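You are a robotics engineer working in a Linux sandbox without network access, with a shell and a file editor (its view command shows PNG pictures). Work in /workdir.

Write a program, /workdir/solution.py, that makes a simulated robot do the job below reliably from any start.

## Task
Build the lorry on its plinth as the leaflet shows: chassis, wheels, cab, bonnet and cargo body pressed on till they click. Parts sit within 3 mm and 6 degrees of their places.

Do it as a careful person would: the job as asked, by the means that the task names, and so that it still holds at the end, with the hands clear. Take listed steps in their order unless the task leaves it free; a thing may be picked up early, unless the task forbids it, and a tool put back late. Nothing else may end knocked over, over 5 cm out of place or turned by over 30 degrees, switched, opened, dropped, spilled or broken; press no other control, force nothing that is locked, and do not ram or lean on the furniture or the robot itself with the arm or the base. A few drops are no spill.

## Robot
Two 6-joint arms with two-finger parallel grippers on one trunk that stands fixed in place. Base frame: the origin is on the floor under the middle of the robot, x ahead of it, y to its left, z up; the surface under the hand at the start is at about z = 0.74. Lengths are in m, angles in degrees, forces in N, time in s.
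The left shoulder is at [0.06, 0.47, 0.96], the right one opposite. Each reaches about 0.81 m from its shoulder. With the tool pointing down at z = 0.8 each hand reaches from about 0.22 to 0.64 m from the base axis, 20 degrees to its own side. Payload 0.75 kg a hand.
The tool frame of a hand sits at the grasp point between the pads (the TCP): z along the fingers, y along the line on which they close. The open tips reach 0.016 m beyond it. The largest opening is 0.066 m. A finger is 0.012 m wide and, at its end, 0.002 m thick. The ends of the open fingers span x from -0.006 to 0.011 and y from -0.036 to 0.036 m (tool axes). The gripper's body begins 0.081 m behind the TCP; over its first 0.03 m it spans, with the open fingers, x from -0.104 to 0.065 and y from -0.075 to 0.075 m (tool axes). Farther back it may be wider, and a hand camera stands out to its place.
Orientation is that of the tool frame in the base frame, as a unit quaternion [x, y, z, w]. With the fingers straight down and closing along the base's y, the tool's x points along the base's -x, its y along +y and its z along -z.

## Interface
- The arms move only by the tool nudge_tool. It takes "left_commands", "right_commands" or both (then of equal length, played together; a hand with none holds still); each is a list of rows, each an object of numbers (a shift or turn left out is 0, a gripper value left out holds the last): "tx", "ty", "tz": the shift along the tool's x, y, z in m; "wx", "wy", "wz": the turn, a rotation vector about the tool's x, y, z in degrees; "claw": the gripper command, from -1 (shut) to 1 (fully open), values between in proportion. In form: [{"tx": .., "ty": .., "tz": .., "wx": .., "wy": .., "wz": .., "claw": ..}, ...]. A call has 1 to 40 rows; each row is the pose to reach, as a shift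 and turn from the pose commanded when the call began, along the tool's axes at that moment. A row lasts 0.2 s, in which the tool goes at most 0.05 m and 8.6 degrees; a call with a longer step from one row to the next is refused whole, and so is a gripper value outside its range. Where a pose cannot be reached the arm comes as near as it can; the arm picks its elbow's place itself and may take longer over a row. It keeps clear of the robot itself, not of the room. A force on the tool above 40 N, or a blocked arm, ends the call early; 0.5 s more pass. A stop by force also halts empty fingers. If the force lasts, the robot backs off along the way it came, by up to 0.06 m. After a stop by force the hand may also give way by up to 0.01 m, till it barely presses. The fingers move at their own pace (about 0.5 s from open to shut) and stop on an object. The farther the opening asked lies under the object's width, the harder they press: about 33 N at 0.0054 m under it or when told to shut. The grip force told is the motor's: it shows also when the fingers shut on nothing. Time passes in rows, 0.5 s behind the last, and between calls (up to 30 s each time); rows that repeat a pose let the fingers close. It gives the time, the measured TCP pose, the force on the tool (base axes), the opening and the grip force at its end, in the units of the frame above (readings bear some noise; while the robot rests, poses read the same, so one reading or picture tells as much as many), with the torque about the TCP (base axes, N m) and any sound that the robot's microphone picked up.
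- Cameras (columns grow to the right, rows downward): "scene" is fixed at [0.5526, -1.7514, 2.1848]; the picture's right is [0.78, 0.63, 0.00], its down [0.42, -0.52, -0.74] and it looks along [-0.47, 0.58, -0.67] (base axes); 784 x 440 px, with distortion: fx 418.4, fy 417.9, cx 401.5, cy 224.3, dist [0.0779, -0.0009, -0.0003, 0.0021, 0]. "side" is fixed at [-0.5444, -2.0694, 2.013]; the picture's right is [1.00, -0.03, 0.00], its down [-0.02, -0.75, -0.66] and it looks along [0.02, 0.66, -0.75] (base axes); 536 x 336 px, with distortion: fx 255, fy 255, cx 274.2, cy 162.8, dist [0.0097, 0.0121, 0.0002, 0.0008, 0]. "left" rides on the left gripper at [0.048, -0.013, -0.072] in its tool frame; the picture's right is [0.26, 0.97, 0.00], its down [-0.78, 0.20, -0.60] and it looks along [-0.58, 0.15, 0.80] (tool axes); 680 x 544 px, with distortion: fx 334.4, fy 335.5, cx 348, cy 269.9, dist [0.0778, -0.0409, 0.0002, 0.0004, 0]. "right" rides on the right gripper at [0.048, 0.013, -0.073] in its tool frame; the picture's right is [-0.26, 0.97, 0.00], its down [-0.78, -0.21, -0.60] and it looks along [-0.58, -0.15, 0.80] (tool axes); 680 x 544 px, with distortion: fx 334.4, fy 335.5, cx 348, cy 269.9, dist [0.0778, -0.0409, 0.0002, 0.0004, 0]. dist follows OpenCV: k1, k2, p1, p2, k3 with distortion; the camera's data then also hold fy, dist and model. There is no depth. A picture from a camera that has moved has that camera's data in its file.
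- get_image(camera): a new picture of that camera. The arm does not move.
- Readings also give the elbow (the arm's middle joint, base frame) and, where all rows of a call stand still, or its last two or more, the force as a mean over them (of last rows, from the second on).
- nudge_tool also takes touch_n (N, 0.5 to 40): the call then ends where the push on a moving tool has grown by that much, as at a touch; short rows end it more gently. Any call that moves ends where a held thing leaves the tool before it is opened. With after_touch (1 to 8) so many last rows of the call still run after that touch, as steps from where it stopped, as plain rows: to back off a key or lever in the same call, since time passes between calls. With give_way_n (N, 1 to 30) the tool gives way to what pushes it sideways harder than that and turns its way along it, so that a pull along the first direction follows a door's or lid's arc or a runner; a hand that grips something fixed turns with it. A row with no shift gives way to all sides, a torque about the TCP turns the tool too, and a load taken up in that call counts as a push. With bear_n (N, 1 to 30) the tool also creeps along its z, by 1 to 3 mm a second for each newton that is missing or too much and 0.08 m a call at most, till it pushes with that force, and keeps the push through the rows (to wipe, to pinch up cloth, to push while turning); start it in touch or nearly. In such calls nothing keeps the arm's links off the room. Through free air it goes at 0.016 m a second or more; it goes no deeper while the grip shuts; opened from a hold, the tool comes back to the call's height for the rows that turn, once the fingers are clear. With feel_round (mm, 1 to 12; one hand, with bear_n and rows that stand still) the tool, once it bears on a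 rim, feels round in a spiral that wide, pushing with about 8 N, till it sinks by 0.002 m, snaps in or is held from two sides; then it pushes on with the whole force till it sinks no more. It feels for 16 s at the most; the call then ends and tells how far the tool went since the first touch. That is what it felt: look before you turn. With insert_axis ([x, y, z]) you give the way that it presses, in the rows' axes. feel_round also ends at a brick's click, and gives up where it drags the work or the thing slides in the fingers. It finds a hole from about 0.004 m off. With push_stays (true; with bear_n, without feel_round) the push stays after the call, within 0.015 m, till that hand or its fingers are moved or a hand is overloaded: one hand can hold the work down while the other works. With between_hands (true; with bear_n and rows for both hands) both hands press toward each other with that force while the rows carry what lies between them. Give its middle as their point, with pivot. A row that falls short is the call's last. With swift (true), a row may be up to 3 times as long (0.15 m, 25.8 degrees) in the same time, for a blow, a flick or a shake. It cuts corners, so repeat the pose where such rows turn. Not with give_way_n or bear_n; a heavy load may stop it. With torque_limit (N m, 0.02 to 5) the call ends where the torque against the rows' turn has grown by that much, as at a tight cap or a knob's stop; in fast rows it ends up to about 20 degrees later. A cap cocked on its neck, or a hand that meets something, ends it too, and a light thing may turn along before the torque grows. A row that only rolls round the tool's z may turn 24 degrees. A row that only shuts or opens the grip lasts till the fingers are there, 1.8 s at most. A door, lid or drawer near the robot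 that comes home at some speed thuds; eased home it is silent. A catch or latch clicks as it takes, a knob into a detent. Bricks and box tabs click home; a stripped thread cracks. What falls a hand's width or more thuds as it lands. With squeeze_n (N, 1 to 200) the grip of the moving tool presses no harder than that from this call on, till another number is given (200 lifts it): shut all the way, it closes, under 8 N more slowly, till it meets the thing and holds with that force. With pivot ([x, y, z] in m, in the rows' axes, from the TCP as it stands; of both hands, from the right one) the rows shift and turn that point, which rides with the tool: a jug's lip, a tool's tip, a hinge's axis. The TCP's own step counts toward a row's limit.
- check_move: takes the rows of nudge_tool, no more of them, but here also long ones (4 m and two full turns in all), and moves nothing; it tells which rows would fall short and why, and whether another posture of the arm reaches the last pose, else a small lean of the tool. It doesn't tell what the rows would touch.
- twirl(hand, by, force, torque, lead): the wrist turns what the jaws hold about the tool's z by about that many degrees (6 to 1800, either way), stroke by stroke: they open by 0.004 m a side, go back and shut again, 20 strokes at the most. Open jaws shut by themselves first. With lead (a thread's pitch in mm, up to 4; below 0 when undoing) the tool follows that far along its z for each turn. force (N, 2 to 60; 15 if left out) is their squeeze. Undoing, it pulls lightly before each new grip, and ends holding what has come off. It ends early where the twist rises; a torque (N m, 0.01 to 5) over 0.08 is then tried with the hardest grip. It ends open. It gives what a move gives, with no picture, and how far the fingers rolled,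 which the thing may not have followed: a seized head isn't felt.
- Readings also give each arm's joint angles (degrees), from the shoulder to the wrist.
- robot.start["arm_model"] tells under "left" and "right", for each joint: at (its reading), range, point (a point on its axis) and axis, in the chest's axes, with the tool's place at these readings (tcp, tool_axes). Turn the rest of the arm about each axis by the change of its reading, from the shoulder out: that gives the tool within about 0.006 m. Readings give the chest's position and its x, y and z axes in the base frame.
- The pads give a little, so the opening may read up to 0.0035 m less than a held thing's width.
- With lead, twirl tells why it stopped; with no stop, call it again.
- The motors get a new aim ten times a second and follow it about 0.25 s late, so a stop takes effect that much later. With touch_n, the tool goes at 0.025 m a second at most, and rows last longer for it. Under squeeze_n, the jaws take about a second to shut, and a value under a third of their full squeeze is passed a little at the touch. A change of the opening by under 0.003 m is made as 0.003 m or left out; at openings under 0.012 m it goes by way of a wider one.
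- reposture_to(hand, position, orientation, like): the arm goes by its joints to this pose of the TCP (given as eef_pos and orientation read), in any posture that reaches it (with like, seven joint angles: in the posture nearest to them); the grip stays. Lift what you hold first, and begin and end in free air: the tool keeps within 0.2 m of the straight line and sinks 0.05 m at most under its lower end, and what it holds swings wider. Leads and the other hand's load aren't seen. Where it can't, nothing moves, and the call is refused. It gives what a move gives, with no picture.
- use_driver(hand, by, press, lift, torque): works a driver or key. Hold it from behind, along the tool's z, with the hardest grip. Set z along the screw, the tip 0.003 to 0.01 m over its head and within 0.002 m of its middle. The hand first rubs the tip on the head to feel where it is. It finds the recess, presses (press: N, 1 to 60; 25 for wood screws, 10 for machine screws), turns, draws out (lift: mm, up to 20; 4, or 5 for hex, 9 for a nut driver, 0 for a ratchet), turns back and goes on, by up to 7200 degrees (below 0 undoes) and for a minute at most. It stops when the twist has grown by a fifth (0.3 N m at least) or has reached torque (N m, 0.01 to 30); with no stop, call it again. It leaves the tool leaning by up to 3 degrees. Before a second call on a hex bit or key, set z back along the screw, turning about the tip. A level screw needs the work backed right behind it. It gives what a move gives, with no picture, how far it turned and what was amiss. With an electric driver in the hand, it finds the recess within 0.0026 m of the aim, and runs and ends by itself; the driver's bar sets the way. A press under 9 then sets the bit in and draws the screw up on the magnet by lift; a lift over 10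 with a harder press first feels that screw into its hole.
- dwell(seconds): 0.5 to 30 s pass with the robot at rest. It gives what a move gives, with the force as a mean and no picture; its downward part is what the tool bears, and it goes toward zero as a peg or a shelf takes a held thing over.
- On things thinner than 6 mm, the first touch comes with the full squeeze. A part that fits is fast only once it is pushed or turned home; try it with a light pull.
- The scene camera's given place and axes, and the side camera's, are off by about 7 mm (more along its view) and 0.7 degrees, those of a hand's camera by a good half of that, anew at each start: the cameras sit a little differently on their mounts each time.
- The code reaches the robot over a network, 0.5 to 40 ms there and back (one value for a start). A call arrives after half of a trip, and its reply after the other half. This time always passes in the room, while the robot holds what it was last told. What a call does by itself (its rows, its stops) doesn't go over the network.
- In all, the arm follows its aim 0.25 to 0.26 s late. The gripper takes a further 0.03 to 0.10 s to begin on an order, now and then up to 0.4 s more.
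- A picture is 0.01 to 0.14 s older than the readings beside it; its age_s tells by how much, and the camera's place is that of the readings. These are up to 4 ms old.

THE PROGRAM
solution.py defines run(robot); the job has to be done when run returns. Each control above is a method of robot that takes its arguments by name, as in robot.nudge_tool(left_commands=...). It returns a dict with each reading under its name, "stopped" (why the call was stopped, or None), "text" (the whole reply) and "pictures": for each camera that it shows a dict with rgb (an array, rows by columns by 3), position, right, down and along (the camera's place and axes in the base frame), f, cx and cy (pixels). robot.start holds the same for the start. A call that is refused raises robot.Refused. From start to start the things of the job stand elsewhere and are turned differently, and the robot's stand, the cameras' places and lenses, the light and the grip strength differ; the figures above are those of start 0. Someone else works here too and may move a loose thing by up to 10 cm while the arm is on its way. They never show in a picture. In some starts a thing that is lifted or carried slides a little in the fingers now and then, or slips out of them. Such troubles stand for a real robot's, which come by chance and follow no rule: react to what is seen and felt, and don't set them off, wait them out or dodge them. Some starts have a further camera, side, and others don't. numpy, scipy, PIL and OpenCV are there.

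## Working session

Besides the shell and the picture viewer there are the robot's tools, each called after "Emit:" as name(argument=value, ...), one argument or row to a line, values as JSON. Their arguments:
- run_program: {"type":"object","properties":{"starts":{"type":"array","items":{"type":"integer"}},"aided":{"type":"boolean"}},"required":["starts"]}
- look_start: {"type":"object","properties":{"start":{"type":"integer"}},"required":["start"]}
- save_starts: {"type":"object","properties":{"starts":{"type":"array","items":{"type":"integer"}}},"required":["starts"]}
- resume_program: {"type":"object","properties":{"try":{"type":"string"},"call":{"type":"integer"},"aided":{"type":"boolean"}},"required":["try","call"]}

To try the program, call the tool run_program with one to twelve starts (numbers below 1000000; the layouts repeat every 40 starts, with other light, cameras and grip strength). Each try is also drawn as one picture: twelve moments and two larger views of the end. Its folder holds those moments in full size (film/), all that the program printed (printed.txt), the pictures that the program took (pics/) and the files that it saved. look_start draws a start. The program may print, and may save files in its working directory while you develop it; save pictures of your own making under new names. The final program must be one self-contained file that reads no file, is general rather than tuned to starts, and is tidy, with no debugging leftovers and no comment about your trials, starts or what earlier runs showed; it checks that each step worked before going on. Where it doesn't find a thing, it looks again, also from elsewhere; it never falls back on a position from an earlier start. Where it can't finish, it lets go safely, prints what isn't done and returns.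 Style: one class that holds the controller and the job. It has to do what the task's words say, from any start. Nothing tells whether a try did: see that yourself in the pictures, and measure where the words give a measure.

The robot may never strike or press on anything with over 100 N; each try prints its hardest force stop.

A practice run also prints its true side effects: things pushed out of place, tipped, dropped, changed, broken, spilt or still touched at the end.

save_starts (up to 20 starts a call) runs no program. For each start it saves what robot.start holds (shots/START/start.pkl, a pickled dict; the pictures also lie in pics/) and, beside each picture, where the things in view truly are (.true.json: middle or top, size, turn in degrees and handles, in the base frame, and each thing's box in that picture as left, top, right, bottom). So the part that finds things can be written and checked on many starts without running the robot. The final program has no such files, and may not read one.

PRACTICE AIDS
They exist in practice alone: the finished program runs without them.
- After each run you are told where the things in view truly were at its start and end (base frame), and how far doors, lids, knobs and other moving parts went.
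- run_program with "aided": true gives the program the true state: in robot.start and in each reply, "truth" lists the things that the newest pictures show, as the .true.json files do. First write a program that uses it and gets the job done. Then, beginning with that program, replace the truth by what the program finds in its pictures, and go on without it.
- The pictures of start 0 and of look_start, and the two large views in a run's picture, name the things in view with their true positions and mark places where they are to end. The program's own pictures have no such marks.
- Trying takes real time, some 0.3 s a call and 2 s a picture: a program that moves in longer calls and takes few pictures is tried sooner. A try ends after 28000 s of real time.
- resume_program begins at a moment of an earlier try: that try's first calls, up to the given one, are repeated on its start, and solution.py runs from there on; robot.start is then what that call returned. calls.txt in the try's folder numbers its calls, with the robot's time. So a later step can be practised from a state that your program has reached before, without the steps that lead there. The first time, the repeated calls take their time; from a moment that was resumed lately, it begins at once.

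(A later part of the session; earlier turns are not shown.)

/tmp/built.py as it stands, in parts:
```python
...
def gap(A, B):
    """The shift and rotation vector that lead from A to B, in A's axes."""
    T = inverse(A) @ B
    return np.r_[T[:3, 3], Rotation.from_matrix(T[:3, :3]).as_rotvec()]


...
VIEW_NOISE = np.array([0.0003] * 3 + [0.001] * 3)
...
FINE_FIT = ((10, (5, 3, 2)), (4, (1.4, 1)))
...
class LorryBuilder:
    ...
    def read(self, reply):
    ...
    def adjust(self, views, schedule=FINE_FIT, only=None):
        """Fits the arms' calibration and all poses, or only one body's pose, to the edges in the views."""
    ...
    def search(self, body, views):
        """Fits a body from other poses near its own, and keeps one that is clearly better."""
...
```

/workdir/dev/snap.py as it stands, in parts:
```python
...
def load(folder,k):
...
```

```bash
cd /workdir && cat src/c_see.py; cat dev/snap.py; ls dev; ls runs | tail -20
```

```text
# ---------------------------------------------------------------- pictures

def tones(rgb):
    """Log brightness and two log colour ratios."""
    return np.log(np.asarray(rgb, np.float32) + 8) @ np.float32([[1 / 3, 1, -0.5], [1 / 3, -1, -0.5], [1 / 3, 0, 1]])


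def develop(picture):
    """A picture freed of lens distortion, with its gradients and tones."""
    K = np.array([[picture['f'], 0, picture['cx']], [0, picture['fy'], picture['cy']], [0, 0, 1.0]])
    size = picture['rgb'].shape[1::-1]
    maps = cv2.initUndistortRectifyMap(K, np.array(picture['dist'], float), None, K, size, cv2.CV_32FC1)
    rgb = cv2.remap(picture['rgb'].astype(np.float32), *maps, cv2.INTER_CUBIC, borderMode=cv2.BORDER_REPLICATE)
    rgb = cv2.GaussianBlur(np.maximum(rgb, 0), (0, 0), 0.6)
    opponent = rgb @ np.float32([[1 / 3, 1.2, -0.5], [1 / 3, -1.2, -0.5], [1 / 3, 0, 1]])
    inside = (maps[0] > 3) & (maps[0] < size[0] - 4) & (maps[1] > 3) & (maps[1] < size[1] - 4)
    return Record(rgb=rgb, tones=tones(rgb), focal=K.diagonal()[:2], centre=K[:2, 2], size=size, usable=inside,
                  dx=cv2.Sobel(opponent, -1, 1, 0, scale=1 / 8), dy=cv2.Sobel(opponent, -1, 0, 1, scale=1 / 8),
                  cast=np.zeros(3, np.float32))


def pixels(view, points):
    """Where points given in the camera's axes show."""
    return points[..., :2] / np.maximum(points[..., 2:], 1e-4) * view.focal + view.centre


def sight(view, uv):
    return unit(np.concatenate([(uv - view.centre) / view.focal, np.ones(uv.shape[:-1] + (1,))], -1))


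def pixel_grid(low, high, pitch):
    return np.stack(np.meshgrid(*[np.arange(a, b, pitch, float) for a, b in zip(low, high)]), -1).reshape(-1, 2)


def usable(view, uv):
    u, v = np.clip(np.rint(uv[..., 0]), 0, view.size[0] - 1), np.clip(np.rint(uv[..., 1]), 0, view.size[1] - 1)
    return view.usable[v.astype(int), u.astype(int)]


def sample(image, uv):
    grid = uv.reshape(len(uv), -1, 2).astype(np.float32)
    return cv2.remap(image, grid, None, cv2.INTER_LINEAR, borderMode=cv2.BORDER_REPLICATE).reshape(uv.shape[:-1] + (-1,))


def outline(view, items, chosen, pitch=4.0):
    """Points on the visible edges of the chosen items, all posed in the camera's axes, and the paints beside them."""
    found = []
    for index in chosen:
        form, T = items[index]
        eye = form.points + T[:3, 3] @ T[:3, :3]
        facing = (form.faces @ eye[..., None])[..., 0] < 0
        sharp = (form.faces[:, 0] * form.faces[:, 1]).sum(1) < 0.88
        k = np.flatnonzero((facing[:, 0] != facing[:, 1]) | facing[:, 0] & sharp)
        points = apply(T, form.points[k])
        uv = pixels(view, points)
        along = pixels(view, points + form.tangents[k] @ T[:3, :3].T * form.lengths[k, None]) - uv
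        keep = (points[:, 2] > 0.02) & usable(view, uv) & (form.lottery[k] * pitch < np.linalg.norm(along, axis=1))
        found.append((np.full(keep.sum(), index), k[keep], points[keep], uv[keep], unit(along[keep, ::-1] * [1, -1])))
    item, k, points, uv, normal = map(np.concatenate, zip(*found))
    hit = cast(items, np.zeros(3), sight(view, np.concatenate([uv, uv - 1.4 * normal, uv + 1.4 * normal])))
    t, paint, facet = hit.t.reshape(3, -1), hit.paint.reshape(3, -1)[1:], hit.normal.reshape(3, -1, 3)[1:]
    distance = np.linalg.norm(points, axis=1)
    differs = (paint[0] != paint[1]) | ((facet[0] * facet[1]).sum(1) < 0.85) | (np.abs(t[1] - t[2]) > 0.008)
    own = hit.item.reshape(3, -1)[1:] == item
    keep = (t[0] > distance - 0.0004) & differs & own.any(0) & ~((t[1:] < distance - 0.004) & (~own | (t[1:] < distance - 0.03))).any(0)
    return Record(item=item[keep], index=k[keep], points=points[keep], uv=uv[keep], normal=normal[keep],
                  paint=paint.T[keep], own=own.T[keep])


def likeness(view, seen, paint, beside):
    """How well tones at an edge fit a paint, from 0 to 1, for all shade and blur; paint -1 stands for anything."""
    bleed = (TONES[beside] - TONES[paint]) * (beside >= 0)[..., None]
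    error = (seen - view.cast - TONES[paint] - 0.2 * bleed) / np.hypot(SPREADS[paint], 0.25 * bleed)
    error[..., 0] = np.maximum(error[..., 0], 0.65 * error[..., 0])
    return np.where(paint < 0, 0.5, (1 + (error * error).sum(-1) / 6) ** -3)


def edge_candidates(view, edges, reach):
    """For each edge point the best few picture edges along its normal: their offsets and merits."""
    offsets = np.arange(-reach - 1, reach + 1.1)
    normal, tangent = edges.normal[:, None], edges.normal[:, None, ::-1] * [1, -1]
    line = edges.uv[:, None] + offsets[:, None] * normal
    dx, dy = (sum(sample(g, line + s * tangent) for s in (-1.3, 0, 1.3)) / 3 for g in (view.dx, view.dy))
    across = np.linalg.norm(dx * normal[..., :1] + dy * normal[..., 1:], axis=2)
    along = np.linalg.norm(dx * tangent[..., :1] + dy * tangent[..., 1:], axis=2)
    before, here, after = across[:, :-2], across[:, 1:-1], across[:, 2:]
    where = offsets[1:-1] + 0.5 * (before - after) / np.minimum(before - 2 * here + after, -1e-6)
    line = line[:, 1:-1]
    merit = (here > before) * (here >= after) * usable(view, line) * here ** 2 / (here ** 2 + 5 + 12 * along[:, 1:-1] ** 2)
    for side in (0, 1):
        seen = sample(view.tones, line + (4 * side - 2) * normal)
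        merit = merit * (0.15 + 0.85 * likeness(view, seen, *edges.paint.T[[side, 1 - side], :, None]))
    best = np.argsort(-merit, axis=1)[:, :2 + reach // 4]
    return np.clip(np.take_along_axis(where, best, 1), -99, 99), np.take_along_axis(merit, best, 1)


def edge_rates(view, edges):
    """How far each edge point moves along its normal, in pixels, for a small motion in the camera's axes."""
    n, p = edges.normal * view.focal, edges.points
    pull = np.c_[n, -(n * p[:, :2]).sum(1) / p[:, 2]] / p[:, 2:]
    return np.c_[pull, np.cross(p, pull)]


def assign(offsets, merits, expected, blur):
    """Soft choice among the candidates: the offset to aim at and the trust in it."""
    weights = merits * np.exp(-0.5 * ((offsets - expected[:, None]) / np.reshape(blur, (-1, 1))) ** 2)
    total = weights.sum(1)
    return (weights * offsets).sum(1) / (total + 1e-12), total / (total + 0.1)


def plausibility(view, paint, strictness=1.0):
    """The log likelihood of a paint at every other pixel."""
    error = (view.tones[::2, ::2].reshape(-1, 3) - view.cast - TONES[paint]) / SPREADS[paint] * np.float32([1, strictness, strictness])
    return -3 * np.log1p((error * error).sum(-1) / 6)


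def evidence(view, form):
    """For a shape's paints, maps of how much better they explain the picture than the known backdrop does."""
    maps = np.zeros((len(PAINTS),) + view.usable[::2, ::2].shape, np.float32)
    for paint in set(form.paints):
        maps[paint] = (np.clip(plausibility(view, paint) - view.backdrop, -3, 2) * view.open).reshape(maps.shape[1:])
    return maps * view.usable[::2, ::2]


def support(view, maps, camera, form, middles, turns, count=None):
    """The evidence, in pixels, that a shape has its middle at each of many points with the given turns."""
    eyes = np.einsum('hi,hij->hj', camera[:3, 3] - middles, turns)
    aspect = (eyes @ DIRECTIONS.T).argmax(1)
    points = form.aspects.points[aspect, :count] @ np.float32(np.swapaxes(turns, 1, 2) @ camera[:3, :3])
    points += np.float32(apply(inverse(camera), middles))[:, None]
    u, v = (np.clip(points[..., k] / np.maximum(points[..., 2], 0.01) * np.float32(view.focal[k] / 2) + np.float32(view.centre[k] / 2 + 0.5),
                    0, maps.shape[2 - k] - 1).astype(int) for k in (0, 1))
    return maps[form.aspects.paints[aspect, :count], v, u].mean(1) * form.aspects.areas[aspect] * view.focal.prod() / (eyes ** 2).sum(1)


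def coverage(view, maps, form, T):
    """The evidence, in pixels, for a shape posed in the camera's axes."""
    uv = pixels(view, apply(T, np.vstack(form.corners))) / 2
    low, high = (np.clip(corner, 0, maps.shape[:0:-1]).astype(int) for corner in (uv.min(0), uv.max(0) + 1))
    pitch = 1 + int(max(high - low) / 100)
    grid = pixel_grid(low, high, pitch).astype(int)
    paint = cast([(form, T)], np.zeros(3), sight(view, 2 * grid)).paint
    return 4 * pitch ** 2 * maps[paint, grid[:, 1], grid[:, 0]][paint >= 0].sum()


def distinct(kind, size, middles, turns, count):
    """The indices of the first few poses that differ clearly from those before them."""
    axes = turns[:, :, 2] if kind in ROUND else turns.reshape(-1, 9) / np.sqrt(2)
    kept, left = [], np.arange(len(middles))
    while len(left) and len(kept) < count:
        kept.append(left[0])
        apart = np.linalg.norm(axes[left] - axes[left[0]], axis=1)
        if kind in REVERSIBLE:
            apart = np.minimum(apart, np.linalg.norm(axes[left] - axes[left[0]] * np.tile([-1, -1, 1], 3), axis=1))
        left = left[(apart > 0.6) | (np.linalg.norm(middles[left] - middles[left[0]], axis=1) > 0.015 + 0.15 * size)]
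    return kept
"""offline: load a logged view (vNNN.pkl) with the state that the program had before it"""
from replay import *
_B={}
def load(folder,k):
    f=open(f'/workdir/runs/{folder}/views.pkl','rb')
    for _ in range(k): name,pic,snap,tag=pickle.load(f)
    files=sorted((p for p in glob.glob(f'/workdir/runs/{folder}/pics/*.png') if '/000_' not in p),key=lambda p:int(os.path.basename(p).split('_')[0]))
    pic['rgb']=cv2.imread(files[k-1])[...,::-1].copy()
    class R:
        start=snap['reply']
        def dwell(s,seconds): return s.start
        def get_image(s,camera): return {'pictures':{camera:pic}}
    if 'b' not in _B: _B['b']=LorryBuilder(R())
    b=_B['b']; b.robot=R(); b.read(R.start); b.bodies=[]; b.covariance=np.eye(48)
    for a in b.arms: a.held=None
    for kind,T,found,parent in snap['bodies']:
        x=b.add_body(kind); x.T,x.found=T.copy(),found; parent=2 if parent=='plinth' else parent; x.fitted=isinstance(parent,int); x.sure=found
        x.parent=None if parent is None else b.bodies[parent] if isinstance(parent,int) else getattr(b,parent)
        if parent in('left','right'): x.parent.held=x
    b.mats,b.plinth,b.parts=b.bodies[:2],b.bodies[2] if len(b.bodies)>2 else None,b.bodies[3:]
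    c=snap['cov']; c=c if len(c)==len(b.covariance) else np.insert(c,[18]*6+[36]*6,1e-6); b.covariance=np.float64(c); b.covariance=np.diag(b.covariance) if b.covariance.ndim==1 else b.covariance
    for a,c in zip(b.arms,snap['cal']): a.calibration=np.r_[c,np.zeros(24-len(c))]
    for _,T in b.furniture: T[:2,3]=b.mats[0].T[:2,3]
    arm=getattr(b,name)
    return b,arm,b.look([arm])[0],tag
an1.py
an10.py
an2.py
an3.py
an4.py
an5.py
an6.py
an7.py
an8.py
an9.py
ba.py
bak
band.py
base0.py
build.py
cache
cam.py
chk_find.py
chk_plan.py
descent.py
dims.py
drumfit.py
drumfit2.py
drumfit3.py
drumfit4.py
dry.py
e10.py
e8.py
e9.py
ed.py
edge2.py
edge_stats.py
eng.py
f16.py
fake.py
fitcal.py
fric.py
grip0.py
grip1.py
harness.py
heights.py
jt.py
kin.py
lg.sh
m0.py
masks5.pkl
mk.sh
models.py
mount.py
mount2.py
ov.py
params.json
plot.py
pushtest.py
py
q10.py
q11.py
q12.py
q13.py
q14.py
q15.py
q16.py
q9.py
replay.py
resid.py
seatgap.py
sep.py
servo.py
sheet.py
show.py
sm.sh
snap.py
state5.pkl
stiff.py
t_exp.py
t_id.py
t_job.py
t_noise.py
t_servo.py
t_survey.py
testA.py
tone_stats.py
truth.py
up.py
zoom.py
zoomraw.py
zs.py
026_start1
026_start11
026_start16
026_start25
026_start3
026_start36
027_start0
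027_start11
027_start13
027_start2
027_start27
027_start3
028_start46
028_start50
028_start51
028_start53
028_start60
028_start66
028_start67
028_start76
```

```bash
cd /workdir; tail -3 /tmp/dry11.txt; grep -E "SETBACK" /tmp/dry11.txt /tmp/dry6.txt; pgrep -af python | head; grep -E "SETBACK|: tow|: found|push back|again|heard: (pop|thud)" runs/028_start53/log.txt | grep -v judge | head -20; grep -n -E "look|SETBACK|search" runs/028_start53/log.txt | head -30 | cut -c1-220
```

```text
 1312 end: slid [-5.2 -1.1 -0. ] [ 0.   0.  -0.3]
The lorry is built.
START 11 cpu 170 sim 1333 calls 738
  353 0 chassis: SETBACK RuntimeError('the chassis does not go down') 
  369 0 chassis: SETBACK RuntimeError('no place to put the chassis') 
  369 0 chassis: SETBACK RuntimeError('no place to put the chassis') 
  369 0 chassis: SETBACK RuntimeError('no place to put the chassis') 
  369 end: SETBACK RuntimeError('no place to put the chassis') 
  369 end: SETBACK RuntimeError('no place to put the chassis') 
  369 end: SETBACK RuntimeError('no place to put the chassis') 
  369 end: SETBACK RuntimeError('no place to put the chassis') 
42:  look [13] tool [-0.5 -0.5  1. ] plinth [ 0.1 -0.2 -0. ] left:0.84/126 plin:0.50/113 chas:0.49/668 cab:0.59/282 bonn:0.68/384 stee:0.56/59
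44:  look [14] tool [-0.5 -0.2 -0. ] plinth [ 0.  0. -0.] left:0.84/123 plin:0.41/102 chas:0.41/599 cab:0.57/290 bonn:0.58/240
46:  look [15] tool [-0.2 -0.  -0.2] plinth [-0.  0. -0.] left:0.84/119 chas:0.39/625 cab:0.57/286 bonn:0.55/157
51:  145 0 chassis: search chassis from 0.41 [0. 0. 0.] [0. 0. 0.]
52:  look [16] tool [-0.6 -1.6 -1.5] plinth [ 0.4 -0.1 -0. ] hand [-0.2  0.1  0.3  0.4  0.7 -0.1] left:0.63/140 righ:0.39/126 plin:0.85/167 chas:0.41/601 drum:0.59/123
55:  153 0 chassis: search chassis from 0.42 [0. 0. 0.] [0. 0. 0.]
56:  look [17, 18] tool [ 0.3 -0.1 -0. ] plinth [-0.5 -0.   0. ] hand [-0.3 -0.   0.2 -0.1  0.1  0. ] left:0.68/178 righ:0.58/238 plin:0.64/527 chas:0.42/1269 cab:0.50/288 bonn:0.44/129 stee:0.46/70 roof:0.72/201 drum:0.
61:  look [19, 20] tool [-0.2 -0.2  0.1] plinth [-0.  -0.1  0. ] hand [-0.  -0.   0.  -0.1  0.   0. ] left:0.65/173 righ:0.57/239 plin:0.65/466 chas:0.43/1239 cab:0.50/287 bonn:0.45/119 stee:0.44/70 roof:0.74/192 drum:0.
69:  208 0 chassis: search chassis from 0.44 [0. 0. 0.] [0. 0. 0.]
70:  look [21, 22] tool [ 0.2 -0.5 -0.4] plinth [-0.1 -0.2  0. ] hand [-0.2 -0.1  0.  -0.3  0.6  0.1] left:0.67/168 righ:0.56/240 plin:0.66/443 chas:0.44/1207 cab:0.51/287 bonn:0.46/123 stee:0.43/70 roof:0.76/185 drum:0.
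74:  213 0 chassis: search chassis from 0.43 [0. 0. 0.] [0. 0. 0.]
75:  look [23, 24] tool [ 0.1 -0.2 -0.2] plinth [-0.  0.  0.] hand [ 0.3 -0.   0.1 -0.4 -0.1  0.1] left:0.67/172 righ:0.56/240 plin:0.65/493 chas:0.43/1219 cab:0.50/287 bonn:0.48/130 stee:0.43/70 seat:0.47/43 roof:0.75/1
79:  look [25, 26] tool [0.4 0.2 0.5] plinth [-0. -0. -0.] hand [-0.  -0.  -0.  -0.1  0.   0. ] left:0.66/167 righ:0.57/238 plin:0.64/484 chas:0.42/1238 cab:0.50/287 bonn:0.45/107 stee:0.44/71 seat:0.46/43 roof:0.72/196 
84:  258 0 chassis: search chassis from 0.42 [0. 0. 0.] [0. 0. 0.]
85:  look [27, 28] tool [ 0.8 -0.7 -0.4] plinth [-0.1 -0.   0. ] hand [-0.2  0.  -0.1  0.1  0.8 -0.1] left:0.66/164 righ:0.56/239 plin:0.66/453 chas:0.42/1222 cab:0.51/287 bonn:0.45/106 stee:0.44/71 seat:0.47/42 roof:0.7
89:  263 0 chassis: search chassis from 0.43 [0. 0. 0.] [0. 0. 0.]
90:  look [29, 30] tool [ 0.1 -0.  -0.4] plinth [-0. -0. -0.] hand [-0.4 -0.1  0.1 -0.2 -0.1  0.1] left:0.69/157 righ:0.57/239 plin:0.64/484 chas:0.42/1229 cab:0.52/288 bonn:0.47/112 stee:0.44/71 seat:0.47/42 roof:0.73/1
93:  look [31, 32] tool [0.1 0.1 0.1] plinth [0. 0. 0.] hand [-0.1 -0.   0.1 -0.1 -0.   0. ] left:0.69/138 righ:0.57/239 plin:0.64/485 chas:0.43/1238 cab:0.52/288 bonn:0.46/101 stee:0.44/71 seat:0.46/42 roof:0.72/190 dru
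97:  342 0 chassis: search chassis from 0.43 [0. 0. 0.] [0. 0. 0.]
98:  look [33, 34] tool [ 0.6  0.1 -0.4] plinth [-0.   0.1 -0. ] hand [-0.5 -0.   0.1 -0.3  0.3  0.2] left:0.77/103 righ:0.57/240 plin:0.65/461 chas:0.43/1214 cab:0.52/288 bonn:0.47/114 stee:0.43/71 seat:0.46/41 roof:0.7
102:  347 0 chassis: search chassis from 0.43 [0. 0. 0.] [0. 0. 0.]
103:  look [35, 36] tool [ 0.5  0.4 -0.1] plinth [-0. -0. -0.] hand [-0.1 -0.1  0.  -0.3 -0.1  0.1] left:0.78/102 righ:0.57/242 plin:0.64/498 chas:0.43/1228 cab:0.52/288 bonn:0.47/121 stee:0.43/71 seat:0.47/42 roof:0.72/
106:  look [37, 38] tool [-0.3 -0.1 -0.1] plinth [-0. -0.  0.] hand [-0.  0. -0.  0. -0.  0.] left:0.78/99 righ:0.58/238 plin:0.64/491 chas:0.43/1236 cab:0.52/288 bonn:0.45/102 stee:0.44/71 seat:0.47/41 roof:0.70/188 dru
109:  353 0 chassis: SETBACK RuntimeError('the chassis does not go down') 
115:  369 0 chassis: SETBACK RuntimeError('no place to put the chassis') 
117:  369 0 chassis: SETBACK RuntimeError('no place to put the chassis') 
119:  369 0 chassis: SETBACK RuntimeError('no place to put the chassis') 
121:  369 end: SETBACK RuntimeError('no place to put the chassis') 
123:  369 end: SETBACK RuntimeError('no place to put the chassis') 
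125:  369 end: SETBACK RuntimeError('no place to put the chassis') 
```

```bash
cd /workdir && cat > /tmp/c1.py <<'EOF'
from snap import *
import re
for folder in sys.argv[1:]:
    log=open(f'/workdir/runs/{folder}/log.txt').read().splitlines()
    ks=[]
    for l in log:
        m=re.match(r'  look \[(\d+)',l)
        if m and ('chas:' in l or 'carg:' in l or 'plin:' in l): ks.append((int(m.group(1)),l))
    sel=ks[:8]+ks[8::max(1,len(ks)//10)] if '53' not in folder else ks[:5]
    for k,l in sel:
        b,arm,view,tag=load(folder,k)
        for x in b.bodies: x.score=0.5
        view.noise=VIEW_NOISE/5
        b.adjust([view],FINE_FIT)
        print(folder[-2:],k,tag,'|',' '.join('%s:%.2f/%d'%(x.kind[:4],x.score,x.seen) for x in b.bodies if x.found and x.seen>60 and x.kind in('plinth','chassis','cargo','left mat','right mat')),'| was',' '.join(re.findall(r'(?:chas|carg|plin|left|righ):\S+',l)))
        if '53' in folder and arm.held:
            T=arm.held.T; b.search(arm.held,[view]); print('   search',gap(T,arm.held.T)*1e3,arm.held.score)
EOF
timeout 560 dev/py /tmp/c1.py 028_start53 028_start67 028_start76 2>&1 | cut -c1-200
```

```text
53 13 0 chassis | left:0.82/127 plin:0.52/114 chas:0.15/563 | was left:0.84/126 plin:0.50/113 chas:0.49/668
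53 14 0 chassis | left:0.82/123 plin:0.45/100 chas:0.24/598 | was left:0.84/123 plin:0.41/102 chas:0.41/599
53 15 0 chassis | left:0.81/119 chas:0.24/624 | was left:0.84/119 chas:0.39/625
53 16 0 chassis | left:0.74/141 righ:0.49/126 plin:0.85/166 chas:0.28/603 | was left:0.63/140 righ:0.39/126 plin:0.85/167 chas:0.41/601
   search [   3.76    0.78    2.74   23.42 -102.73    9.89] 0.2868981560100139
53 17 0 chassis | left:0.75/142 righ:0.50/125 plin:0.85/166 chas:0.30/602 | was left:0.68/178 righ:0.58/238 plin:0.64/527 chas:0.42/1269
   search [  6.98   0.46   3.69   9.48 -78.25   5.54] 0.3139911322150547
67 13 0 chassis | left:0.86/178 plin:0.50/242 chas:0.70/811 | was left:0.84/177 plin:0.44/244 chas:0.69/811
67 14 0 chassis | left:0.85/172 plin:0.44/138 chas:0.66/874 | was left:0.82/173 plin:0.42/138 chas:0.66/875
67 15 0 chassis | left:0.83/184 plin:0.48/75 chas:0.56/737 | was left:0.79/185 plin:0.40/74 chas:0.61/737
67 16 0 chassis | left:0.78/183 righ:0.64/221 plin:0.83/207 chas:0.61/721 carg:0.33/169 | was left:0.63/183 righ:0.52/222 plin:0.79/206 chas:0.66/720 carg:0.32/168
67 17 0 chassis | left:0.77/181 righ:0.63/225 plin:0.81/206 chas:0.61/720 carg:0.38/165 | was left:0.67/205 righ:0.61/328 plin:0.63/792 chas:0.66/1198 carg:0.43/478
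67 19 0 chassis | righ:0.63/218 plin:0.85/193 chas:0.62/724 carg:0.34/162 | was left:0.62/90 righ:0.60/326 plin:0.64/612 chas:0.66/1202 carg:0.40/479
67 21 0 chassis | righ:0.63/200 plin:0.86/207 chas:0.64/720 carg:0.32/154 | was left:0.67/155 righ:0.60/310 plin:0.67/586 chas:0.64/1210 carg:0.42/468
67 23 0 chassis | righ:0.61/201 plin:0.86/208 chas:0.65/720 carg:0.33/155 | was left:0.70/157 righ:0.59/311 plin:0.66/587 chas:0.65/1216 carg:0.42/465
67 25 0 chassis | left:0.78/165 righ:0.63/235 plin:0.74/1042 chas:0.70/810 carg:0.37/235 | was left:0.69/413 righ:0.62/345 plin:0.68/2032 chas:0.68/1419 carg:0.40/548
67 58 3 wheel | plin:0.56/380 chas:0.48/289 carg:0.12/628 | was righ:0.53/41 plin:0.55/381 carg:0.36/605
67 84 4 wheel | left:0.72/189 righ:0.66/258 plin:0.66/770 chas:0.64/575 carg:0.17/306 | was left:0.61/189 righ:0.56/258 plin:0.66/766 carg:0.15/306
67 116 7 cab | righ:0.54/193 carg:0.34/569 | was left:0.73/94 righ:0.62/294 plin:0.58/1057 carg:0.35/933
67 151 8 bonnet | left:0.66/244 righ:0.62/188 plin:0.71/2388 chas:0.70/2254 carg:0.24/261 | was left:0.63/358 righ:0.57/226 plin:0.65/4810 carg:0.34/399
67 189 10 seat | left:0.68/102 righ:0.67/207 plin:0.64/2021 chas:0.63/1922 carg:0.24/267 | was left:0.58/254 righ:0.60/207 plin:0.59/4224 carg:0.22/266
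67 228 13 roof | righ:0.83/148 carg:0.10/229 | was righ:0.74/148 carg:0.10/230
67 259 15 cargo | righ:0.55/142 plin:0.56/221 chas:0.45/153 carg:0.48/292 | was left:0.81/89 righ:0.50/214 plin:0.57/1636 carg:0.59/913
67 285 17 drum | righ:0.75/426 plin:0.64/617 chas:0.62/524 carg:0.70/271 | was righ:0.73/427 plin:0.62/617
67 320 19 tailgate | plin:0.57/1221 chas:0.57/1167 | was plin:0.55/1222
76 13 survey | righ:0.57/251 plin:0.56/212 carg:0.64/732 | was righ:0.44/252 plin:0.51/212 carg:0.62/731
76 14 survey | righ:0.52/198 plin:0.42/166 carg:0.58/423 | was righ:0.41/200 plin:0.29/165 carg:0.56/420
76 15 survey | righ:0.58/282 carg:0.57/103 | was righ:0.52/272 carg:0.49/103
76 17 survey | righ:0.77/375 plin:0.50/187 carg:0.68/477 | was righ:0.50/639 plin:0.61/187
76 18 survey | left:0.71/172 righ:0.72/570 plin:0.64/259 chas:0.64/242 carg:0.50/281 | was left:0.69/172 righ:0.49/945 plin:0.54/311 chas:0.65/244
76 19 0 chassis | left:0.87/186 plin:0.48/202 chas:0.66/925 | was left:0.76/187 plin:0.47/203 chas:0.65/924
76 20 0 chassis | left:0.87/152 plin:0.52/196 chas:0.58/776 | was left:0.78/152 plin:0.50/196 chas:0.62/777
76 21 0 chassis | left:0.86/133 plin:0.50/187 chas:0.57/703 | was left:0.76/133 plin:0.47/187 chas:0.59/705
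76 22 0 chassis | left:0.67/158 righ:0.60/163 plin:0.85/183 chas:0.55/687 | was left:0.52/158 righ:0.56/163 plin:0.81/183 chas:0.60/687
76 53 1 wheel | righ:0.38/78 plin:0.51/662 chas:0.40/337 carg:0.49/373 | was righ:0.33/81 plin:0.49/654 carg:0.50/373
76 87 3 wheel | righ:0.62/166 plin:0.55/680 chas:0.52/593 carg:0.50/482 | was left:0.65/77 righ:0.55/328 plin:0.56/1992 carg:0.50/788
76 120 4 wheel | righ:0.53/261 plin:0.54/644 chas:0.53/582 | was righ:0.52/255 plin:0.54/645
76 164 7 cab | left:0.71/74 righ:0.54/132 plin:0.59/1083 chas:0.58/1018 carg:0.51/267 | was left:0.70/71 righ:0.55/130 plin:0.58/1084 carg:0.53/265
76 207 10 seat | left:0.23/174 righ:0.48/186 plin:0.60/2344 chas:0.59/2226 carg:0.48/255 | was left:0.54/406 righ:0.46/268 plin:0.55/4750 carg:0.44/443
76 264 14 tank | left:0.68/137 plin:0.49/1419 chas:0.48/1219 | was left:0.70/137 plin:0.43/1420 chas:0.41/1223
76 295 15 cargo | left:0.78/195 carg:0.57/493 | was left:0.75/195 carg:0.60/492
76 332 17 drum | righ:0.55/107 plin:0.65/1370 chas:0.65/1323 carg:0.67/655 | was left:0.68/42 righ:0.52/387 plin:0.55/3132
76 370 19 tailgate | plin:0.55/1380 chas:0.54/1224 | was righ:0.63/218 plin:0.56/2724
```

```bash
cd /workdir && awk 'length > 120 {print FILENAME":"FNR": "$0}' src/*.py | sed 's#src/##' | wc -l; awk 'length > 120 {print FILENAME":"FNR": "$0}' src/*.py | sed 's#src/##'; grep -n -E "self\.(note|tag|setback|trace|skips)" src/*.py | cut -c1-110
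```

```text
69
a_geo.py:151:         across = np.linalg.svd((corners - centre(form)) @ (np.eye(3) - np.outer(direction, direction)), full_matrices=False)[2][:2]
a_geo.py:156:         seen.append((eye + rays[some] * hit.t[some, None], hit.paint[some], (hit.item == 0).mean() * np.ptp(flat, axis=0).prod()))
b_parts.py:52:     return ([box((-205, 450), (-1100, 325), (-30, 0), 'wood')], [leaflet, box((192, 400), (-50, 200), (0, 85), 'cream')],
b_parts.py:63:                       box((-144, -138.4), span(43.7), (14.8, 22.8), 'black'), hole((-33, 0), 5.2, 24), hole((42, 0), 3.7, 24)]
b_parts.py:70:     kit['wheel'] = [rod('z', (0, 0), 25.9, -6.6, 6.6, 'tyre'), rod('z', (0, 0), 15.2, 9, 9.15, 'tan'), hole((0, 0), 4, -9.1)]
b_parts.py:72:     kit['radiator'] = [prism('x', bevelled(span(22), (0, 44.2), 6.1), -6.1, 6.1, 'tan'), rod('z', (0, 0), 2.9, 44, 46.8, 'steel'),
b_parts.py:78:                   box((-27.7, -23.3), span(42.3), (43, 43.92), 'floor'), box((26.58, 30.02), span(22), (50.1, 64.1), 'black'),
b_parts.py:80:     kit['cab'] += mirrored([box(span(29), (43.1, 46.05), (0.1, 35.9), 'tan'), box((18.3, 29.9), (38.1, 45.9), (0.1, 71.9), 'tan'),
b_parts.py:84:     kit['bonnet'] += mirrored([box((-28.3, 35.3), (20.4, 23.4), (0, 43.7), 'tan'), box((-28.2, 35.2), (17, 20.4), (6, 43.7), 'tan'),
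b_parts.py:85:                                rod('x', (40, 27.7), 5.2, -21.9, -15, 'black', 3), rod('x', (40, 27.7), 5, -22.2, -21.9, 'steel')])
b_parts.py:87:         kit['bonnet'] += mirrored([prism('y', [(x0, z0), (x1, z1), (x1, z1 - 2.5), (x0, z0 - 2.5)], 23.4, 52.1, 'black')])
b_parts.py:91:     kit['steering'] += [(rim @ turn(Z, angle), rim @ turn(Z, angle + 22.5), 'black') for angle in np.arange(0, 360, 22.5)]
b_parts.py:92:     kit['seat'] = [box(span(12), span(12.7), (0, 9.7), 'black'), prism('y', bevelled(span(12), (9.7, 15.5), 2), -13, 13, 'leather'),
b_parts.py:94:     kit['windscreen'] = [box(span(2), span(42), (0, 38), 'tan')] + mirrored([box(span(2.02), (1.7, 37.9), (15, 35.1), 'glass')])
b_parts.py:95:     kit['roof'] = [prism('x', [(-46, 0), (46, 0), (46, 8.2), (42.3, 11.6), (15.1, 13.6), (-15.1, 13.6), (-42.3, 11.6), (-46, 8.2)],
b_parts.py:96:                          -29, 29, 'cream')] + [box((-28.2, -22.2), span(2.9, y), (12.6, 16), 'amber') for y in (-13, 0, 13)]
b_parts.py:97:     kit['tank'] = [box(span(8.6), span(18.9), (0, 10), 'black'), prism('y', bevelled(span(9.9), (9.4, 31), 3.7, 3.7), -28, 28, 'grey')]
b_parts.py:99:     kit['cargo'] = [box(span(60), span(49.9), (12.3, 15.9), 'olive'), box((-60.01, -56.1), span(50.01), (12.3, 48), 'olive'),
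b_parts.py:101:     kit['cargo'] += mirrored([box(span(59.9), (46.4, 50), (12.3, 40.1), 'olive'), box((49, 51.9), (42.2, 46.4), (15.9, 40), 'olive'),
b_parts.py:102:                               box((56.7, 59.8), (42.2, 46.4), (15.9, 40), 'olive')] + peg((-35, 22), 3.6, 15.9, 26.1, 'olive'))
b_parts.py:103:     kit['drum'] = [rod('z', (0, 0), 13.9, 0.05, 42.15, 'blue')] + [rod('z', (0, 0), 14.5, z, z + 0.8, 'blue') for z in (0, 41.4)]
b_parts.py:104:     kit['tailgate'] = [box(span(2), span(46), (0, 26), 'olive')] + mirrored([box(span(2.02), (27.9, 38.2), (17.4, 23.4), 'red')])
b_parts.py:124:          ('seat', (-18.9, -20.8, 66.7), 0, 63), ('seat', (-18.9, 20.8, 66.7), 0, 63), ('windscreen', (-56.2, 0, 91.8), 0, 10),
c_see.py:44:     return cv2.remap(image, grid, None, cv2.INTER_LINEAR, borderMode=cv2.BORDER_REPLICATE).reshape(uv.shape[:-1] + (-1,))
c_see.py:67:     keep = (t[0] > distance - 0.0004) & differs & own.any(0) & ~((t[1:] < distance - 0.004) & (~own | (t[1:] < distance - 0.03))).any(0)
c_see.py:91:     merit = (here > before) * (here >= after) * usable(view, line) * here ** 2 / (here ** 2 + 5 + 12 * along[:, 1:-1] ** 2)
c_see.py:115:     error = (view.tones[::2, ::2].reshape(-1, 3) - view.cast - TONES[paint]) / SPREADS[paint] * np.float32([1, strictness, strictness])
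c_see.py:133:     u, v = (np.clip(points[..., k] / np.maximum(points[..., 2], 0.01) * np.float32(view.focal[k] / 2) + np.float32(view.centre[k] / 2 + 0.5),
c_see.py:135:     return maps[form.aspects.paints[aspect, :count], v, u].mean(1) * form.aspects.areas[aspect] * view.focal.prod() / (eyes ** 2).sum(1)
d_arm.py:36:     axes = [-side * waist[..., 2], waist[..., 1], waist[..., 1], -side * fore[..., 2], rolled[..., 1], -side * tool[..., :3, 2]]
d_arm.py:37:     return Record(tool=tool, axes=np.stack(axes, -2), points=np.stack([shoulder, shoulder, elbow, wrist, wrist, wrist], -2))
d_arm.py:89:     leans = [turn(Z, heading) @ turn(Y, 180 - lean) for lean in range(0, 51, 10) for heading in range(0, 360, 20 if lean else 360)]
d_arm.py:115:     u, _, v = np.linalg.svd(np.array([[0.257 * side, 0.9665, 0], [-0.775, 0.206 * side, -0.597], [-0.577, 0.153 * side, 0.802]]).T)
d_arm.py:157:         k, group = np.nonzero(((local + reaches > form.low) & (local - reaches < form.high)).all(2) & (least[:, None] > -0.01))
e_state.py:6: CALIBRATION = np.radians([1.5, 1, 1, 2.5, 2, 2.5] + [0.01, 0.5, 0.5, 0.3, 0.3, 0.01] + [0.17] * 3 + [0.4] * 3 + [0.12] * 6)
e_state.py:15: MAT_VIEWS = [((0, 0, 0), (0.4, 0, -1), 0.44, 0), ((0, 0, 0), (0.3, -0.4, -1), 0.38, 100), ((0, 0.02, 0), (0.35, 0.2, -1), 0.38, -100),
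e_state.py:48:             self.forms.update({name + ' mat': shape(mat_solids(side)), name + ' stands': shape(mat_solids(side)[1:], 9)})
e_state.py:239:             chosen = [i for i, owner in enumerate(owners) if owner is not None and (only is None or self.rides(owner, only))]
e_state.py:244:                 terms += [Record(owner=owners[i], offsets=offsets[m], merits=merits[m], motion=motion[m], rates=rates[i])
e_state.py:263:                     weights = term.trust * np.clip(term.trust.mean() * 6 - 1.2, 0.02, 1) / blur ** 2 / (1 + len(aim) / 80)
f_find.py:20:             scores = cv2.matchTemplate(np.float32(votes).reshape(count, -1), np.float32(template).reshape(inner, -1), cv2.TM_CCORR)
f_find.py:72:         self.plinth.T, self.plinth.found = self.match_slab(views[len(MAT_VIEWS) - 1], self.plinth, 'slate', between, 0.05), True
f_find.py:94:         hit = cast(items + [(form, inverse(self.camera(view)) @ T) for form, T in self.furniture[1:]], np.zeros(3), rays)
f_find.py:107:             """Rows of x, y, yaw, rest, whether it leans on a slab's edge, height and two tilts, as middles and turns."""
f_find.py:135:         self.doubt(body, *(((6, 6, 0.1), (0.05, 0.05, 6)) if large and not askew else ((4, 4, 2 + 2 * askew), (5, 5, 8))))
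g_move.py:158:             arrived, blocked = left < (0.0015 if stuck > 3 else -0.001), angle > 15 or stuck > 15 and (clear or not entry)
g_move.py:213:                 path = np.vstack([np.linspace(a, b, int(np.abs(b - a).max() / 1.5) + 2) for a, b in zip(route, route[1:])])
g_move.py:285:         gaps = [self.room(arm, np.array(way), arm.width, items, 0.005, arm.held).min() + 5e-4 * len(way) for way in ways]
h_plan.py:12:             for opening, back in ((width + 0.002, 0), (width + 0.009, 0), (width + 0.009, 0.012), (width + 0.009, 0.025)):
h_plan.py:27:         q = joints_for(arm.side, np.stack([tools, pose(lift) @ tools, tools @ pose(-Z * HOVER)])) - np.degrees(arm.calibration[:6])
h_plan.py:167:             """The cost from a stop to the goal; one more stop is dear, less so upright and for an arm that gets there."""
h_plan.py:171:         totals = np.min([(costs + start.costs).min(1) for costs, start in zip(at, starts)], 0) + onward(at, stops[:, 2, 2:3])
i_job.py:152:         costs = np.array([np.maximum(*[self.awkwardness(arm, T @ tools, Z * LIFT) for T in (np.eye(4), goal @ inverse(plinth.T))])
i_job.py:153:                           - 300 * self.room(arm, self.joints(arm, pose(normal * 0.006) @ tools), PUSHING_WIDTH, self.obstacles())
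i_job.py:156:         arm, hold = self.arms[a] if np.isfinite(costs[a, k]) else self.fail('no way to push'), inverse(plinth.T) @ tools[k]
i_job.py:212:         gaps = np.array([self.room(arm, q, opening_for(width, play * share), self.obstacles([body] * (share < 0.6)) + others).min()
i_job.py:214:         return opening_for(width, play * shares[np.argmax(gaps > np.minimum(0.001 + 0.001 * shares, gaps.max() - 0.0002))])
i_job.py:340:         gaps = [self.room(arm, self.joints(arm, stops @ inverse(body.T) @ pose(-Z * back)), opening_for(arm.grip, 0.002),
i_job.py:350:         return self.place(index) @ pose(np.r_[np.multiply(shift, level > pegs + 0.0041), level]) @ twin @ inverse(arm.held.T)
i_job.py:400:                 self.follow(arm, self.line(arm, pose(up * (top + 0.006 - self.height(index))) @ self.tool(arm)), 0.2, learn=False)
i_job.py:439:         """Presses clicked parts on again while one is known to have sprung off, from the fingers' place then outward."""
i_job.py:461:         central = index in CLICKS and not body.clicked and np.linalg.norm(apply(inverse(body.T), PINCH_POINT)[:2]) < 0.012
i_job.py:484:         self.note(f'result {np.round(np.array(self.misfit(index)) * [1e3, 1e3, 1], 1)} score {body.score:.2f} click {body.clicked}')
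i_job.py:501:         stations = [pose((x, home[1, 3] + aside, TABLE), turn(Z, yaw)) for aside in np.arange(-3, 9) * 0.005 for yaw in (-4, 0, 4)
i_job.py:503:         stations.sort(key=lambda T: max(stretch(T), limit - 0.015) + 0.1 * abs(T[1, 3] - home[1, 3]) + 0.05 * abs(T[1, 0]))
i_job.py:539:                 if np.isfinite(point).all() and gaps[:count + 1].min() > gaps[0] - 0.002 and goal[0] > self.table[1][0, 3] - 0.17:
i_job.py:541:                     options.append((min(*costs, 10 + 20 * np.hypot(goal[0] - 0.35, abs(goal[1]) - 0.3)), point, way, shift))
i_job.py:574:         starts, ends = self.both_ratings(body, self.where(body), lift, PICK_PLAY), self.both_ratings(body, goal, out, DROP_PLAY)
i_job.py:576:         self.note(f'plan {grasp.arm.name} {grasp.cost:.1f} regrasp {grasp.stop is not None} hands {bool(grasp.onward) + bool(grasp.onward and grasp.onward.onward)}', gap(np.eye(4), grasp.tool))
src/f_find.py:224:        self.note(f'ends {votes:.2f}')
src/g_move.py:157:            self.trace(left, aside, (lead - free) * 1000, -arm.force @ way, stuck)
src/i_job.py:99:            self.note('slid', gap(goal, slab.T))
src/i_job.py:130:        self.note(f'tow {arm.name} {grasp.cost:.1f}', gap(plinth.T, goal))
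src/i_job.py:140:        self.note('found', gap(goal, plinth.T))
src/i_job.py:157:        self.note(f'push back {arm.name} {np.round(costs, 1).tolist()}', gap(plinth.T, goal))
src/i_job.py:163:        self.note('found', gap(goal, plinth.T))
src/i_job.py:376:        self.note('before', gap(self.place(index) @ twin, self.where(arm.held)))
src/i_job.py:394:                self.note('crept', gap(self.place(index) @ twin, self.where(body)))
src/i_job.py:452:                self.note(f'again {index}')
src/i_job.py:484:        self.note(f'result {np.round(np.array(self.misfit(index)) * [1e3, 1e3, 1], 1)} score 
src/i_job.py:576:        self.note(f'plan {grasp.arm.name} {grasp.cost:.1f} regrasp {grasp.stop is not None} h
src/i_job.py:612:            self.setback(setback)
src/i_job.py:631:            if self.skips(index):
src/i_job.py:633:            self.tag = f'{index} {body.kind}'
src/i_job.py:637:        self.tag = 'end'
```

```bash
cd /workdir && cat src/d_arm.py; grep -n "def let_go" -A22 src/i_job.py
```

```text
# ---------------------------------------------------------------- the arm (side 1 is the left one; degrees)

TABLE = 0.74
UPPER_ARM, FOREARM, HAND, CRANK = 0.30594, 0.3, 0.1997, 11.31
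JOINT_LOW, JOINT_HIGH = np.array([-100, -95, 22, -140, 9, -170]), np.array([120, 68, 165, 140, 122, 170])
JOINT_ZERO = np.array([0, 0.09, -0.11, 0, 0.04, -0.06])
FULL_OPENING = 0.066
PINCH_POINT = np.array([0.0036, 0, 0.012])
TIP_CORNERS = np.array([[x, y, 0.0157] for x in (-0.0014, 0.0086) for y in (-0.002, 0.002)])
# How far each joint gives under load, in degrees per N m.
COMPLIANCE = np.array([0.39, 0.145, 0.18, 0.8, 0.32, 4.5])
# The share of its aim's lead that a joint makes up in one call while it sticks.
CREEPING = np.array([0.045, 0.025, 0.08, 0.06, 0.06, 0.06])


def about(axis, degrees):
    """Turns about a unit axis by any array of angles."""
    K, angles = np.cross(np.eye(3), axis), np.radians(degrees)[..., None, None]
    return np.eye(3) + np.sin(angles) * K + (1 - np.cos(angles)) * (K @ K)


def forward(side, q):
    """The tool pose for one or many sets of joint angles, with each joint's axis and a point on it."""
    q = np.asarray(q, float)
    waist = about(Z, -side * q[..., 0])
    fore = waist @ about(Y, q[..., 1] + q[..., 2])
    rolled = fore @ about(Z, -side * q[..., 3])
    tool = np.tile(np.eye(4), q.shape[:-1] + (1, 1))
    tool[..., :3, :3] = rolled @ about(Y, q[..., 4]) @ about(Z, -side * q[..., 5])
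    shoulder = np.zeros(q.shape[:-1] + (3,)) + [0.06, 0.47 * side, 0.96]
    elbow = shoulder + (waist @ about(Y, q[..., 1] + CRANK))[..., 2] * UPPER_ARM
    wrist = elbow + fore[..., 2] * FOREARM
    tool[..., :3, 3] = wrist + tool[..., :3, 2] * HAND
    axes = [-side * waist[..., 2], waist[..., 1], waist[..., 1], -side * fore[..., 2], rolled[..., 1], -side * tool[..., :3, 2]]
    return Record(tool=tool, axes=np.stack(axes, -2), points=np.stack([shoulder, shoulder, elbow, wrist, wrist, wrist], -2))


def joints_for(side, T):
    """Joint angles for one or many tool poses; out of reach, the elbow comes out straight."""
    wrist = T[..., :3, 3] - T[..., :3, 2] * HAND - [0.06, 0.47 * side, 0.96]
    cosine = ((wrist ** 2).sum(-1) - UPPER_ARM ** 2 - FOREARM ** 2) / (2 * UPPER_ARM * FOREARM)
    bend = np.arccos(np.clip(cosine, -1, 1))
    waist = np.degrees(np.arctan2(wrist[..., 1], wrist[..., 0]))
    lift = np.degrees(np.arctan2(np.hypot(wrist[..., 0], wrist[..., 1]), wrist[..., 2])
                      - np.arctan2(FOREARM * np.sin(bend), UPPER_ARM + FOREARM * np.cos(bend)))
    M = np.swapaxes(about(Z, waist) @ about(Y, lift + np.degrees(bend)), -1, -2) @ T[..., :3, :3]
    roll, pitch, spin = np.degrees([np.arctan2(M[..., 1, 2], M[..., 0, 2]), np.arccos(np.clip(M[..., 2, 2], -1, 1)),
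                                    np.arctan2(M[..., 2, 1], -M[..., 2, 0])])
    return np.stack([-side * waist, lift - CRANK, np.degrees(bend) + CRANK, -side * roll, pitch, -side * spin], -1)


def point_rates(side, q, point):
    """How far a point in the tool's axes moves, and how far the tool turns, for a degree of each joint."""
    chain = forward(side, q)
    return np.radians(np.c_[np.cross(chain.axes, apply(chain.tool, point) - chain.points), chain.axes].T)


def fused(side, T, angles):
    """The joint angles that best fit a rounded tool pose and rounded joint readings."""
    q = joints_for(side, T)
    rates = point_rates(side, q, np.zeros(3)) * np.repeat([1000, 50], 3)[:, None]
    return q + np.linalg.solve(rates.T @ rates + np.eye(6), np.clip(angles - q, -0.3, 0.3))


def joint_room(q):
    return np.minimum(q - JOINT_LOW, JOINT_HIGH - q).min(-1)


def gravity_load(side, q):
    """The weight of the arm as a torque on each joint, per unit of the tool's reach."""
    chain = forward(side, q)
    masses = np.stack([chain.points[..., 2, :], chain.points[..., 3, :], chain.tool[..., :3, 3]], -2)
    carried = np.array([[0, 0, 0], [1.5, 1.2, 0.6], [0, 1.2, 0.6], [0, 0, 3], [0, 0, 3], [0, 0, 0]])
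    levers = carried @ masses - carried.sum(1)[:, None] * chain.points
    return (np.cross(levers, -Z) * chain.axes).sum(-1)


def give(side, q, force, point):
    """How far the joints give when a point in the tool's axes pushes with a force."""
    chain = forward(side, q)
    levers = (chain.tool @ np.r_[point, 1])[..., None, :3] - chain.points
    return (np.cross(levers, force) * chain.axes).sum(-1) * COMPLIANCE


def downward_turns():
    """Tool orientations of all spins that lean by up to 50 degrees from straight down."""
    leans = [turn(Z, heading) @ turn(Y, 180 - lean) for lean in range(0, 51, 10) for heading in range(0, 360, 20 if lean else 360)]
    return (np.array(leans)[:, None] @ about(Z, np.arange(0, 360, 22.5))).reshape(-1, 3, 3)


def offering_poses():
    """Tool poses in the air between the arms, in which one hand may hold a part out to the other."""
    turns = [Rotation.align_vectors([way], [Z])[0].as_matrix() for way in DIRECTIONS[DIRECTIONS[:, 2] < 0.2]]
    turns = (np.array(turns)[:, None] @ about(Z, np.arange(0, 360, 22.5))).reshape(-1, 3, 3)
    places = [(x, y, z) for x in (0.3, 0.36, 0.42) for y in (-0.12, -0.06, 0, 0.08, 0.18) for z in (0.86, 0.92, 0.98)]
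    return pose(np.array(places)[:, None], turns).reshape(-1, 4, 4)


def shortlist(tools, costs, count):
    """The indices of the cheapest few tool poses that differ clearly from each other."""
    kept, left = [], np.argsort(costs)[:np.isfinite(costs).sum()]
    while len(left) and len(kept) < count:
        kept.append(left[0])
        left = left[np.linalg.norm((tools[left] - tools[left[0]]) * [1, 1, 1, 50], axis=(1, 2)) > 0.5]
    return np.array(kept, int)


def opening_for(width, play):
    return float(np.clip(width + 2 * play, 0.013, FULL_OPENING))


def camera_mount(side):
    u, _, v = np.linalg.svd(np.array([[0.257 * side, 0.9665, 0], [-0.775, 0.206 * side, -0.597], [-0.577, 0.153 * side, 0.802]]).T)
    return pose((0.0477, -0.0125 * side, -0.0725), u @ v)


def finger_solids():
    """One finger, with y counted outward from its tip's inner face."""
    cuts = [((-1.4, 8.6), (-0.1, 1.9), 15.7), ((-19.1, 17.9), (5, 23.3), -32), ((-26, 24.5), (6.5, 26), -41),
            ((-27, 27.5), (7, 26.5), -48), ((-24, 23), (7.5, 26.5), -55), ((-24, 23), (7.5, 26.5), -78)]
    rings = [box(x, y, (z, z), 'finger')[0] for x, y, z in cuts]
    return [(a, b, 'finger') for a, b in zip(rings, rings[1:])]


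def hand_solids():
    """Rail, motor, housing, camera and wrist."""
    return [box((-27, 25), span(78), (-101, -77), 'finger'), box((-40, 20), span(22), (-135, -101), 'finger'),
            box((-112, -40), span(23), (-138, -95), 'finger'), box((36, 68), span(26), (-93, -77), 'finger'),
            box((50, 68), span(26), (-77, -62), 'finger'), box(span(38), span(38), (-215, -135), 'finger')]


def skin(solids, spacing):
    """Points all over the faces of four-sided solids, in metres."""
    points = []
    for a, b, _ in solids:
        sizes = [max(np.linalg.norm(r[j] - r[0]) for r in (a, b)) for j in (1, 3)] + [np.linalg.norm(b[0] - a[0])]
        grid = np.stack(np.meshgrid(*[np.linspace(0, 1, int(size / spacing) + 2) for size in sizes]), -1).reshape(-1, 3)
        u, v, w = grid[(grid % 1 == 0).any(1)].T[..., None]
        low, high = (r[0] + u * (r[1] - r[0]) + v * (r[3] - r[0]) for r in (a, b))
        points.append(low + w * (high - low))
    points = np.vstack(points) / 1000
    return points[cKDTree(points).indices]


def clearance(items, poses, points, radii, limit):
    """For balls that take each of many poses, the least gap to the (shape, pose) items, up to limit."""
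    least, count = np.full(len(poses), limit), -(-len(points) // 40)
    picks = np.resize(np.arange(len(points)), (count, min(40, len(points))))
    points, radii = points[picks], np.broadcast_to(radii, len(points))[picks]
    middles = (points.min(1) + points.max(1)) / 2
    reaches = (np.linalg.norm(points - middles[:, None], axis=2) + radii).max(1)[:, None] + limit
    for form, T in items:
        relative = inverse(T) @ poses
        local = middles @ np.swapaxes(relative[:, :3, :3], 1, 2) + relative[:, None, :3, 3]
        k, group = np.nonzero(((local + reaches > form.low) & (local - reaches < form.high)).all(2) & (least[:, None] > -0.01))
        if not len(k):
            continue
        local = (points[group] @ np.swapaxes(relative[k, :3, :3], 1, 2) + relative[k, None, :3, 3]).reshape(-1, 3)
        k, radius = np.repeat(k, picks.shape[1]), radii[group].ravel()
        near = ((local > form.low - limit - radii.max()) & (local < form.high + limit + radii.max())).all(1)
        k, radius, local = k[near], radius[near], local[near]
        for planes, low, high in zip(form.planes, form.lows, form.highs) if len(k) else ():
            near = ((local > low - limit - radius.max()) & (local < high + limit + radius.max())).all(1)
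            np.minimum.at(least, k[near], (local[near] @ planes[:, :3].T - planes[:, 3]).max(1) - radius[near])
    return least


def sights_along(along, distance):
    """Ways to look at a point, each a direction, a distance and a cost, that come near the one that is wanted."""
    along = unit(along)
    leaning = [turn(axis, lean) @ along for axis in (X, Y, X + Y, X - Y) for lean in (-30, -15, 15, 30)]
    return [(direction, distance * scale, (1 - direction @ along) * 2500 + abs(scale - 1) * 300)
            for direction in leaning + [along] for scale in (1, 0.8, 1.25, 1.6)]
307:    def let_go(self, eyes, parent):
308-        body = eyes[0].held
309-        self.attach(body, parent)
310-        self.release(eyes[0], body)
311-        self.doubt(body, 1.5, 2)
312-        self.observe(eyes, FINE_FIT, [body])
313-
314-    def set_down(self, arm, stop):
315-        body = arm.held
316-
317-        def target(level):
318-            return pose(Z * level) @ stop @ inverse(body.T)
319-
320-        self.travel(arm, self.joints(arm, target(0.015)))
321-        self.inspect([arm])
322-        self.check_grip(arm, [target(0)])
323-        self.settle(arm, target(0.004), 0.0015)
324-        self.creep(arm, target(0), apply(body.T, centre(body.form)), -Z, 0)
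325-        self.let_go([arm], None)
326-        body.sure = body.score > 0.4
327-
328-    def set_aside(self, arm):
329-        """Puts the held part on the table, as nearly on one of its sides as the present grasp allows."""
```

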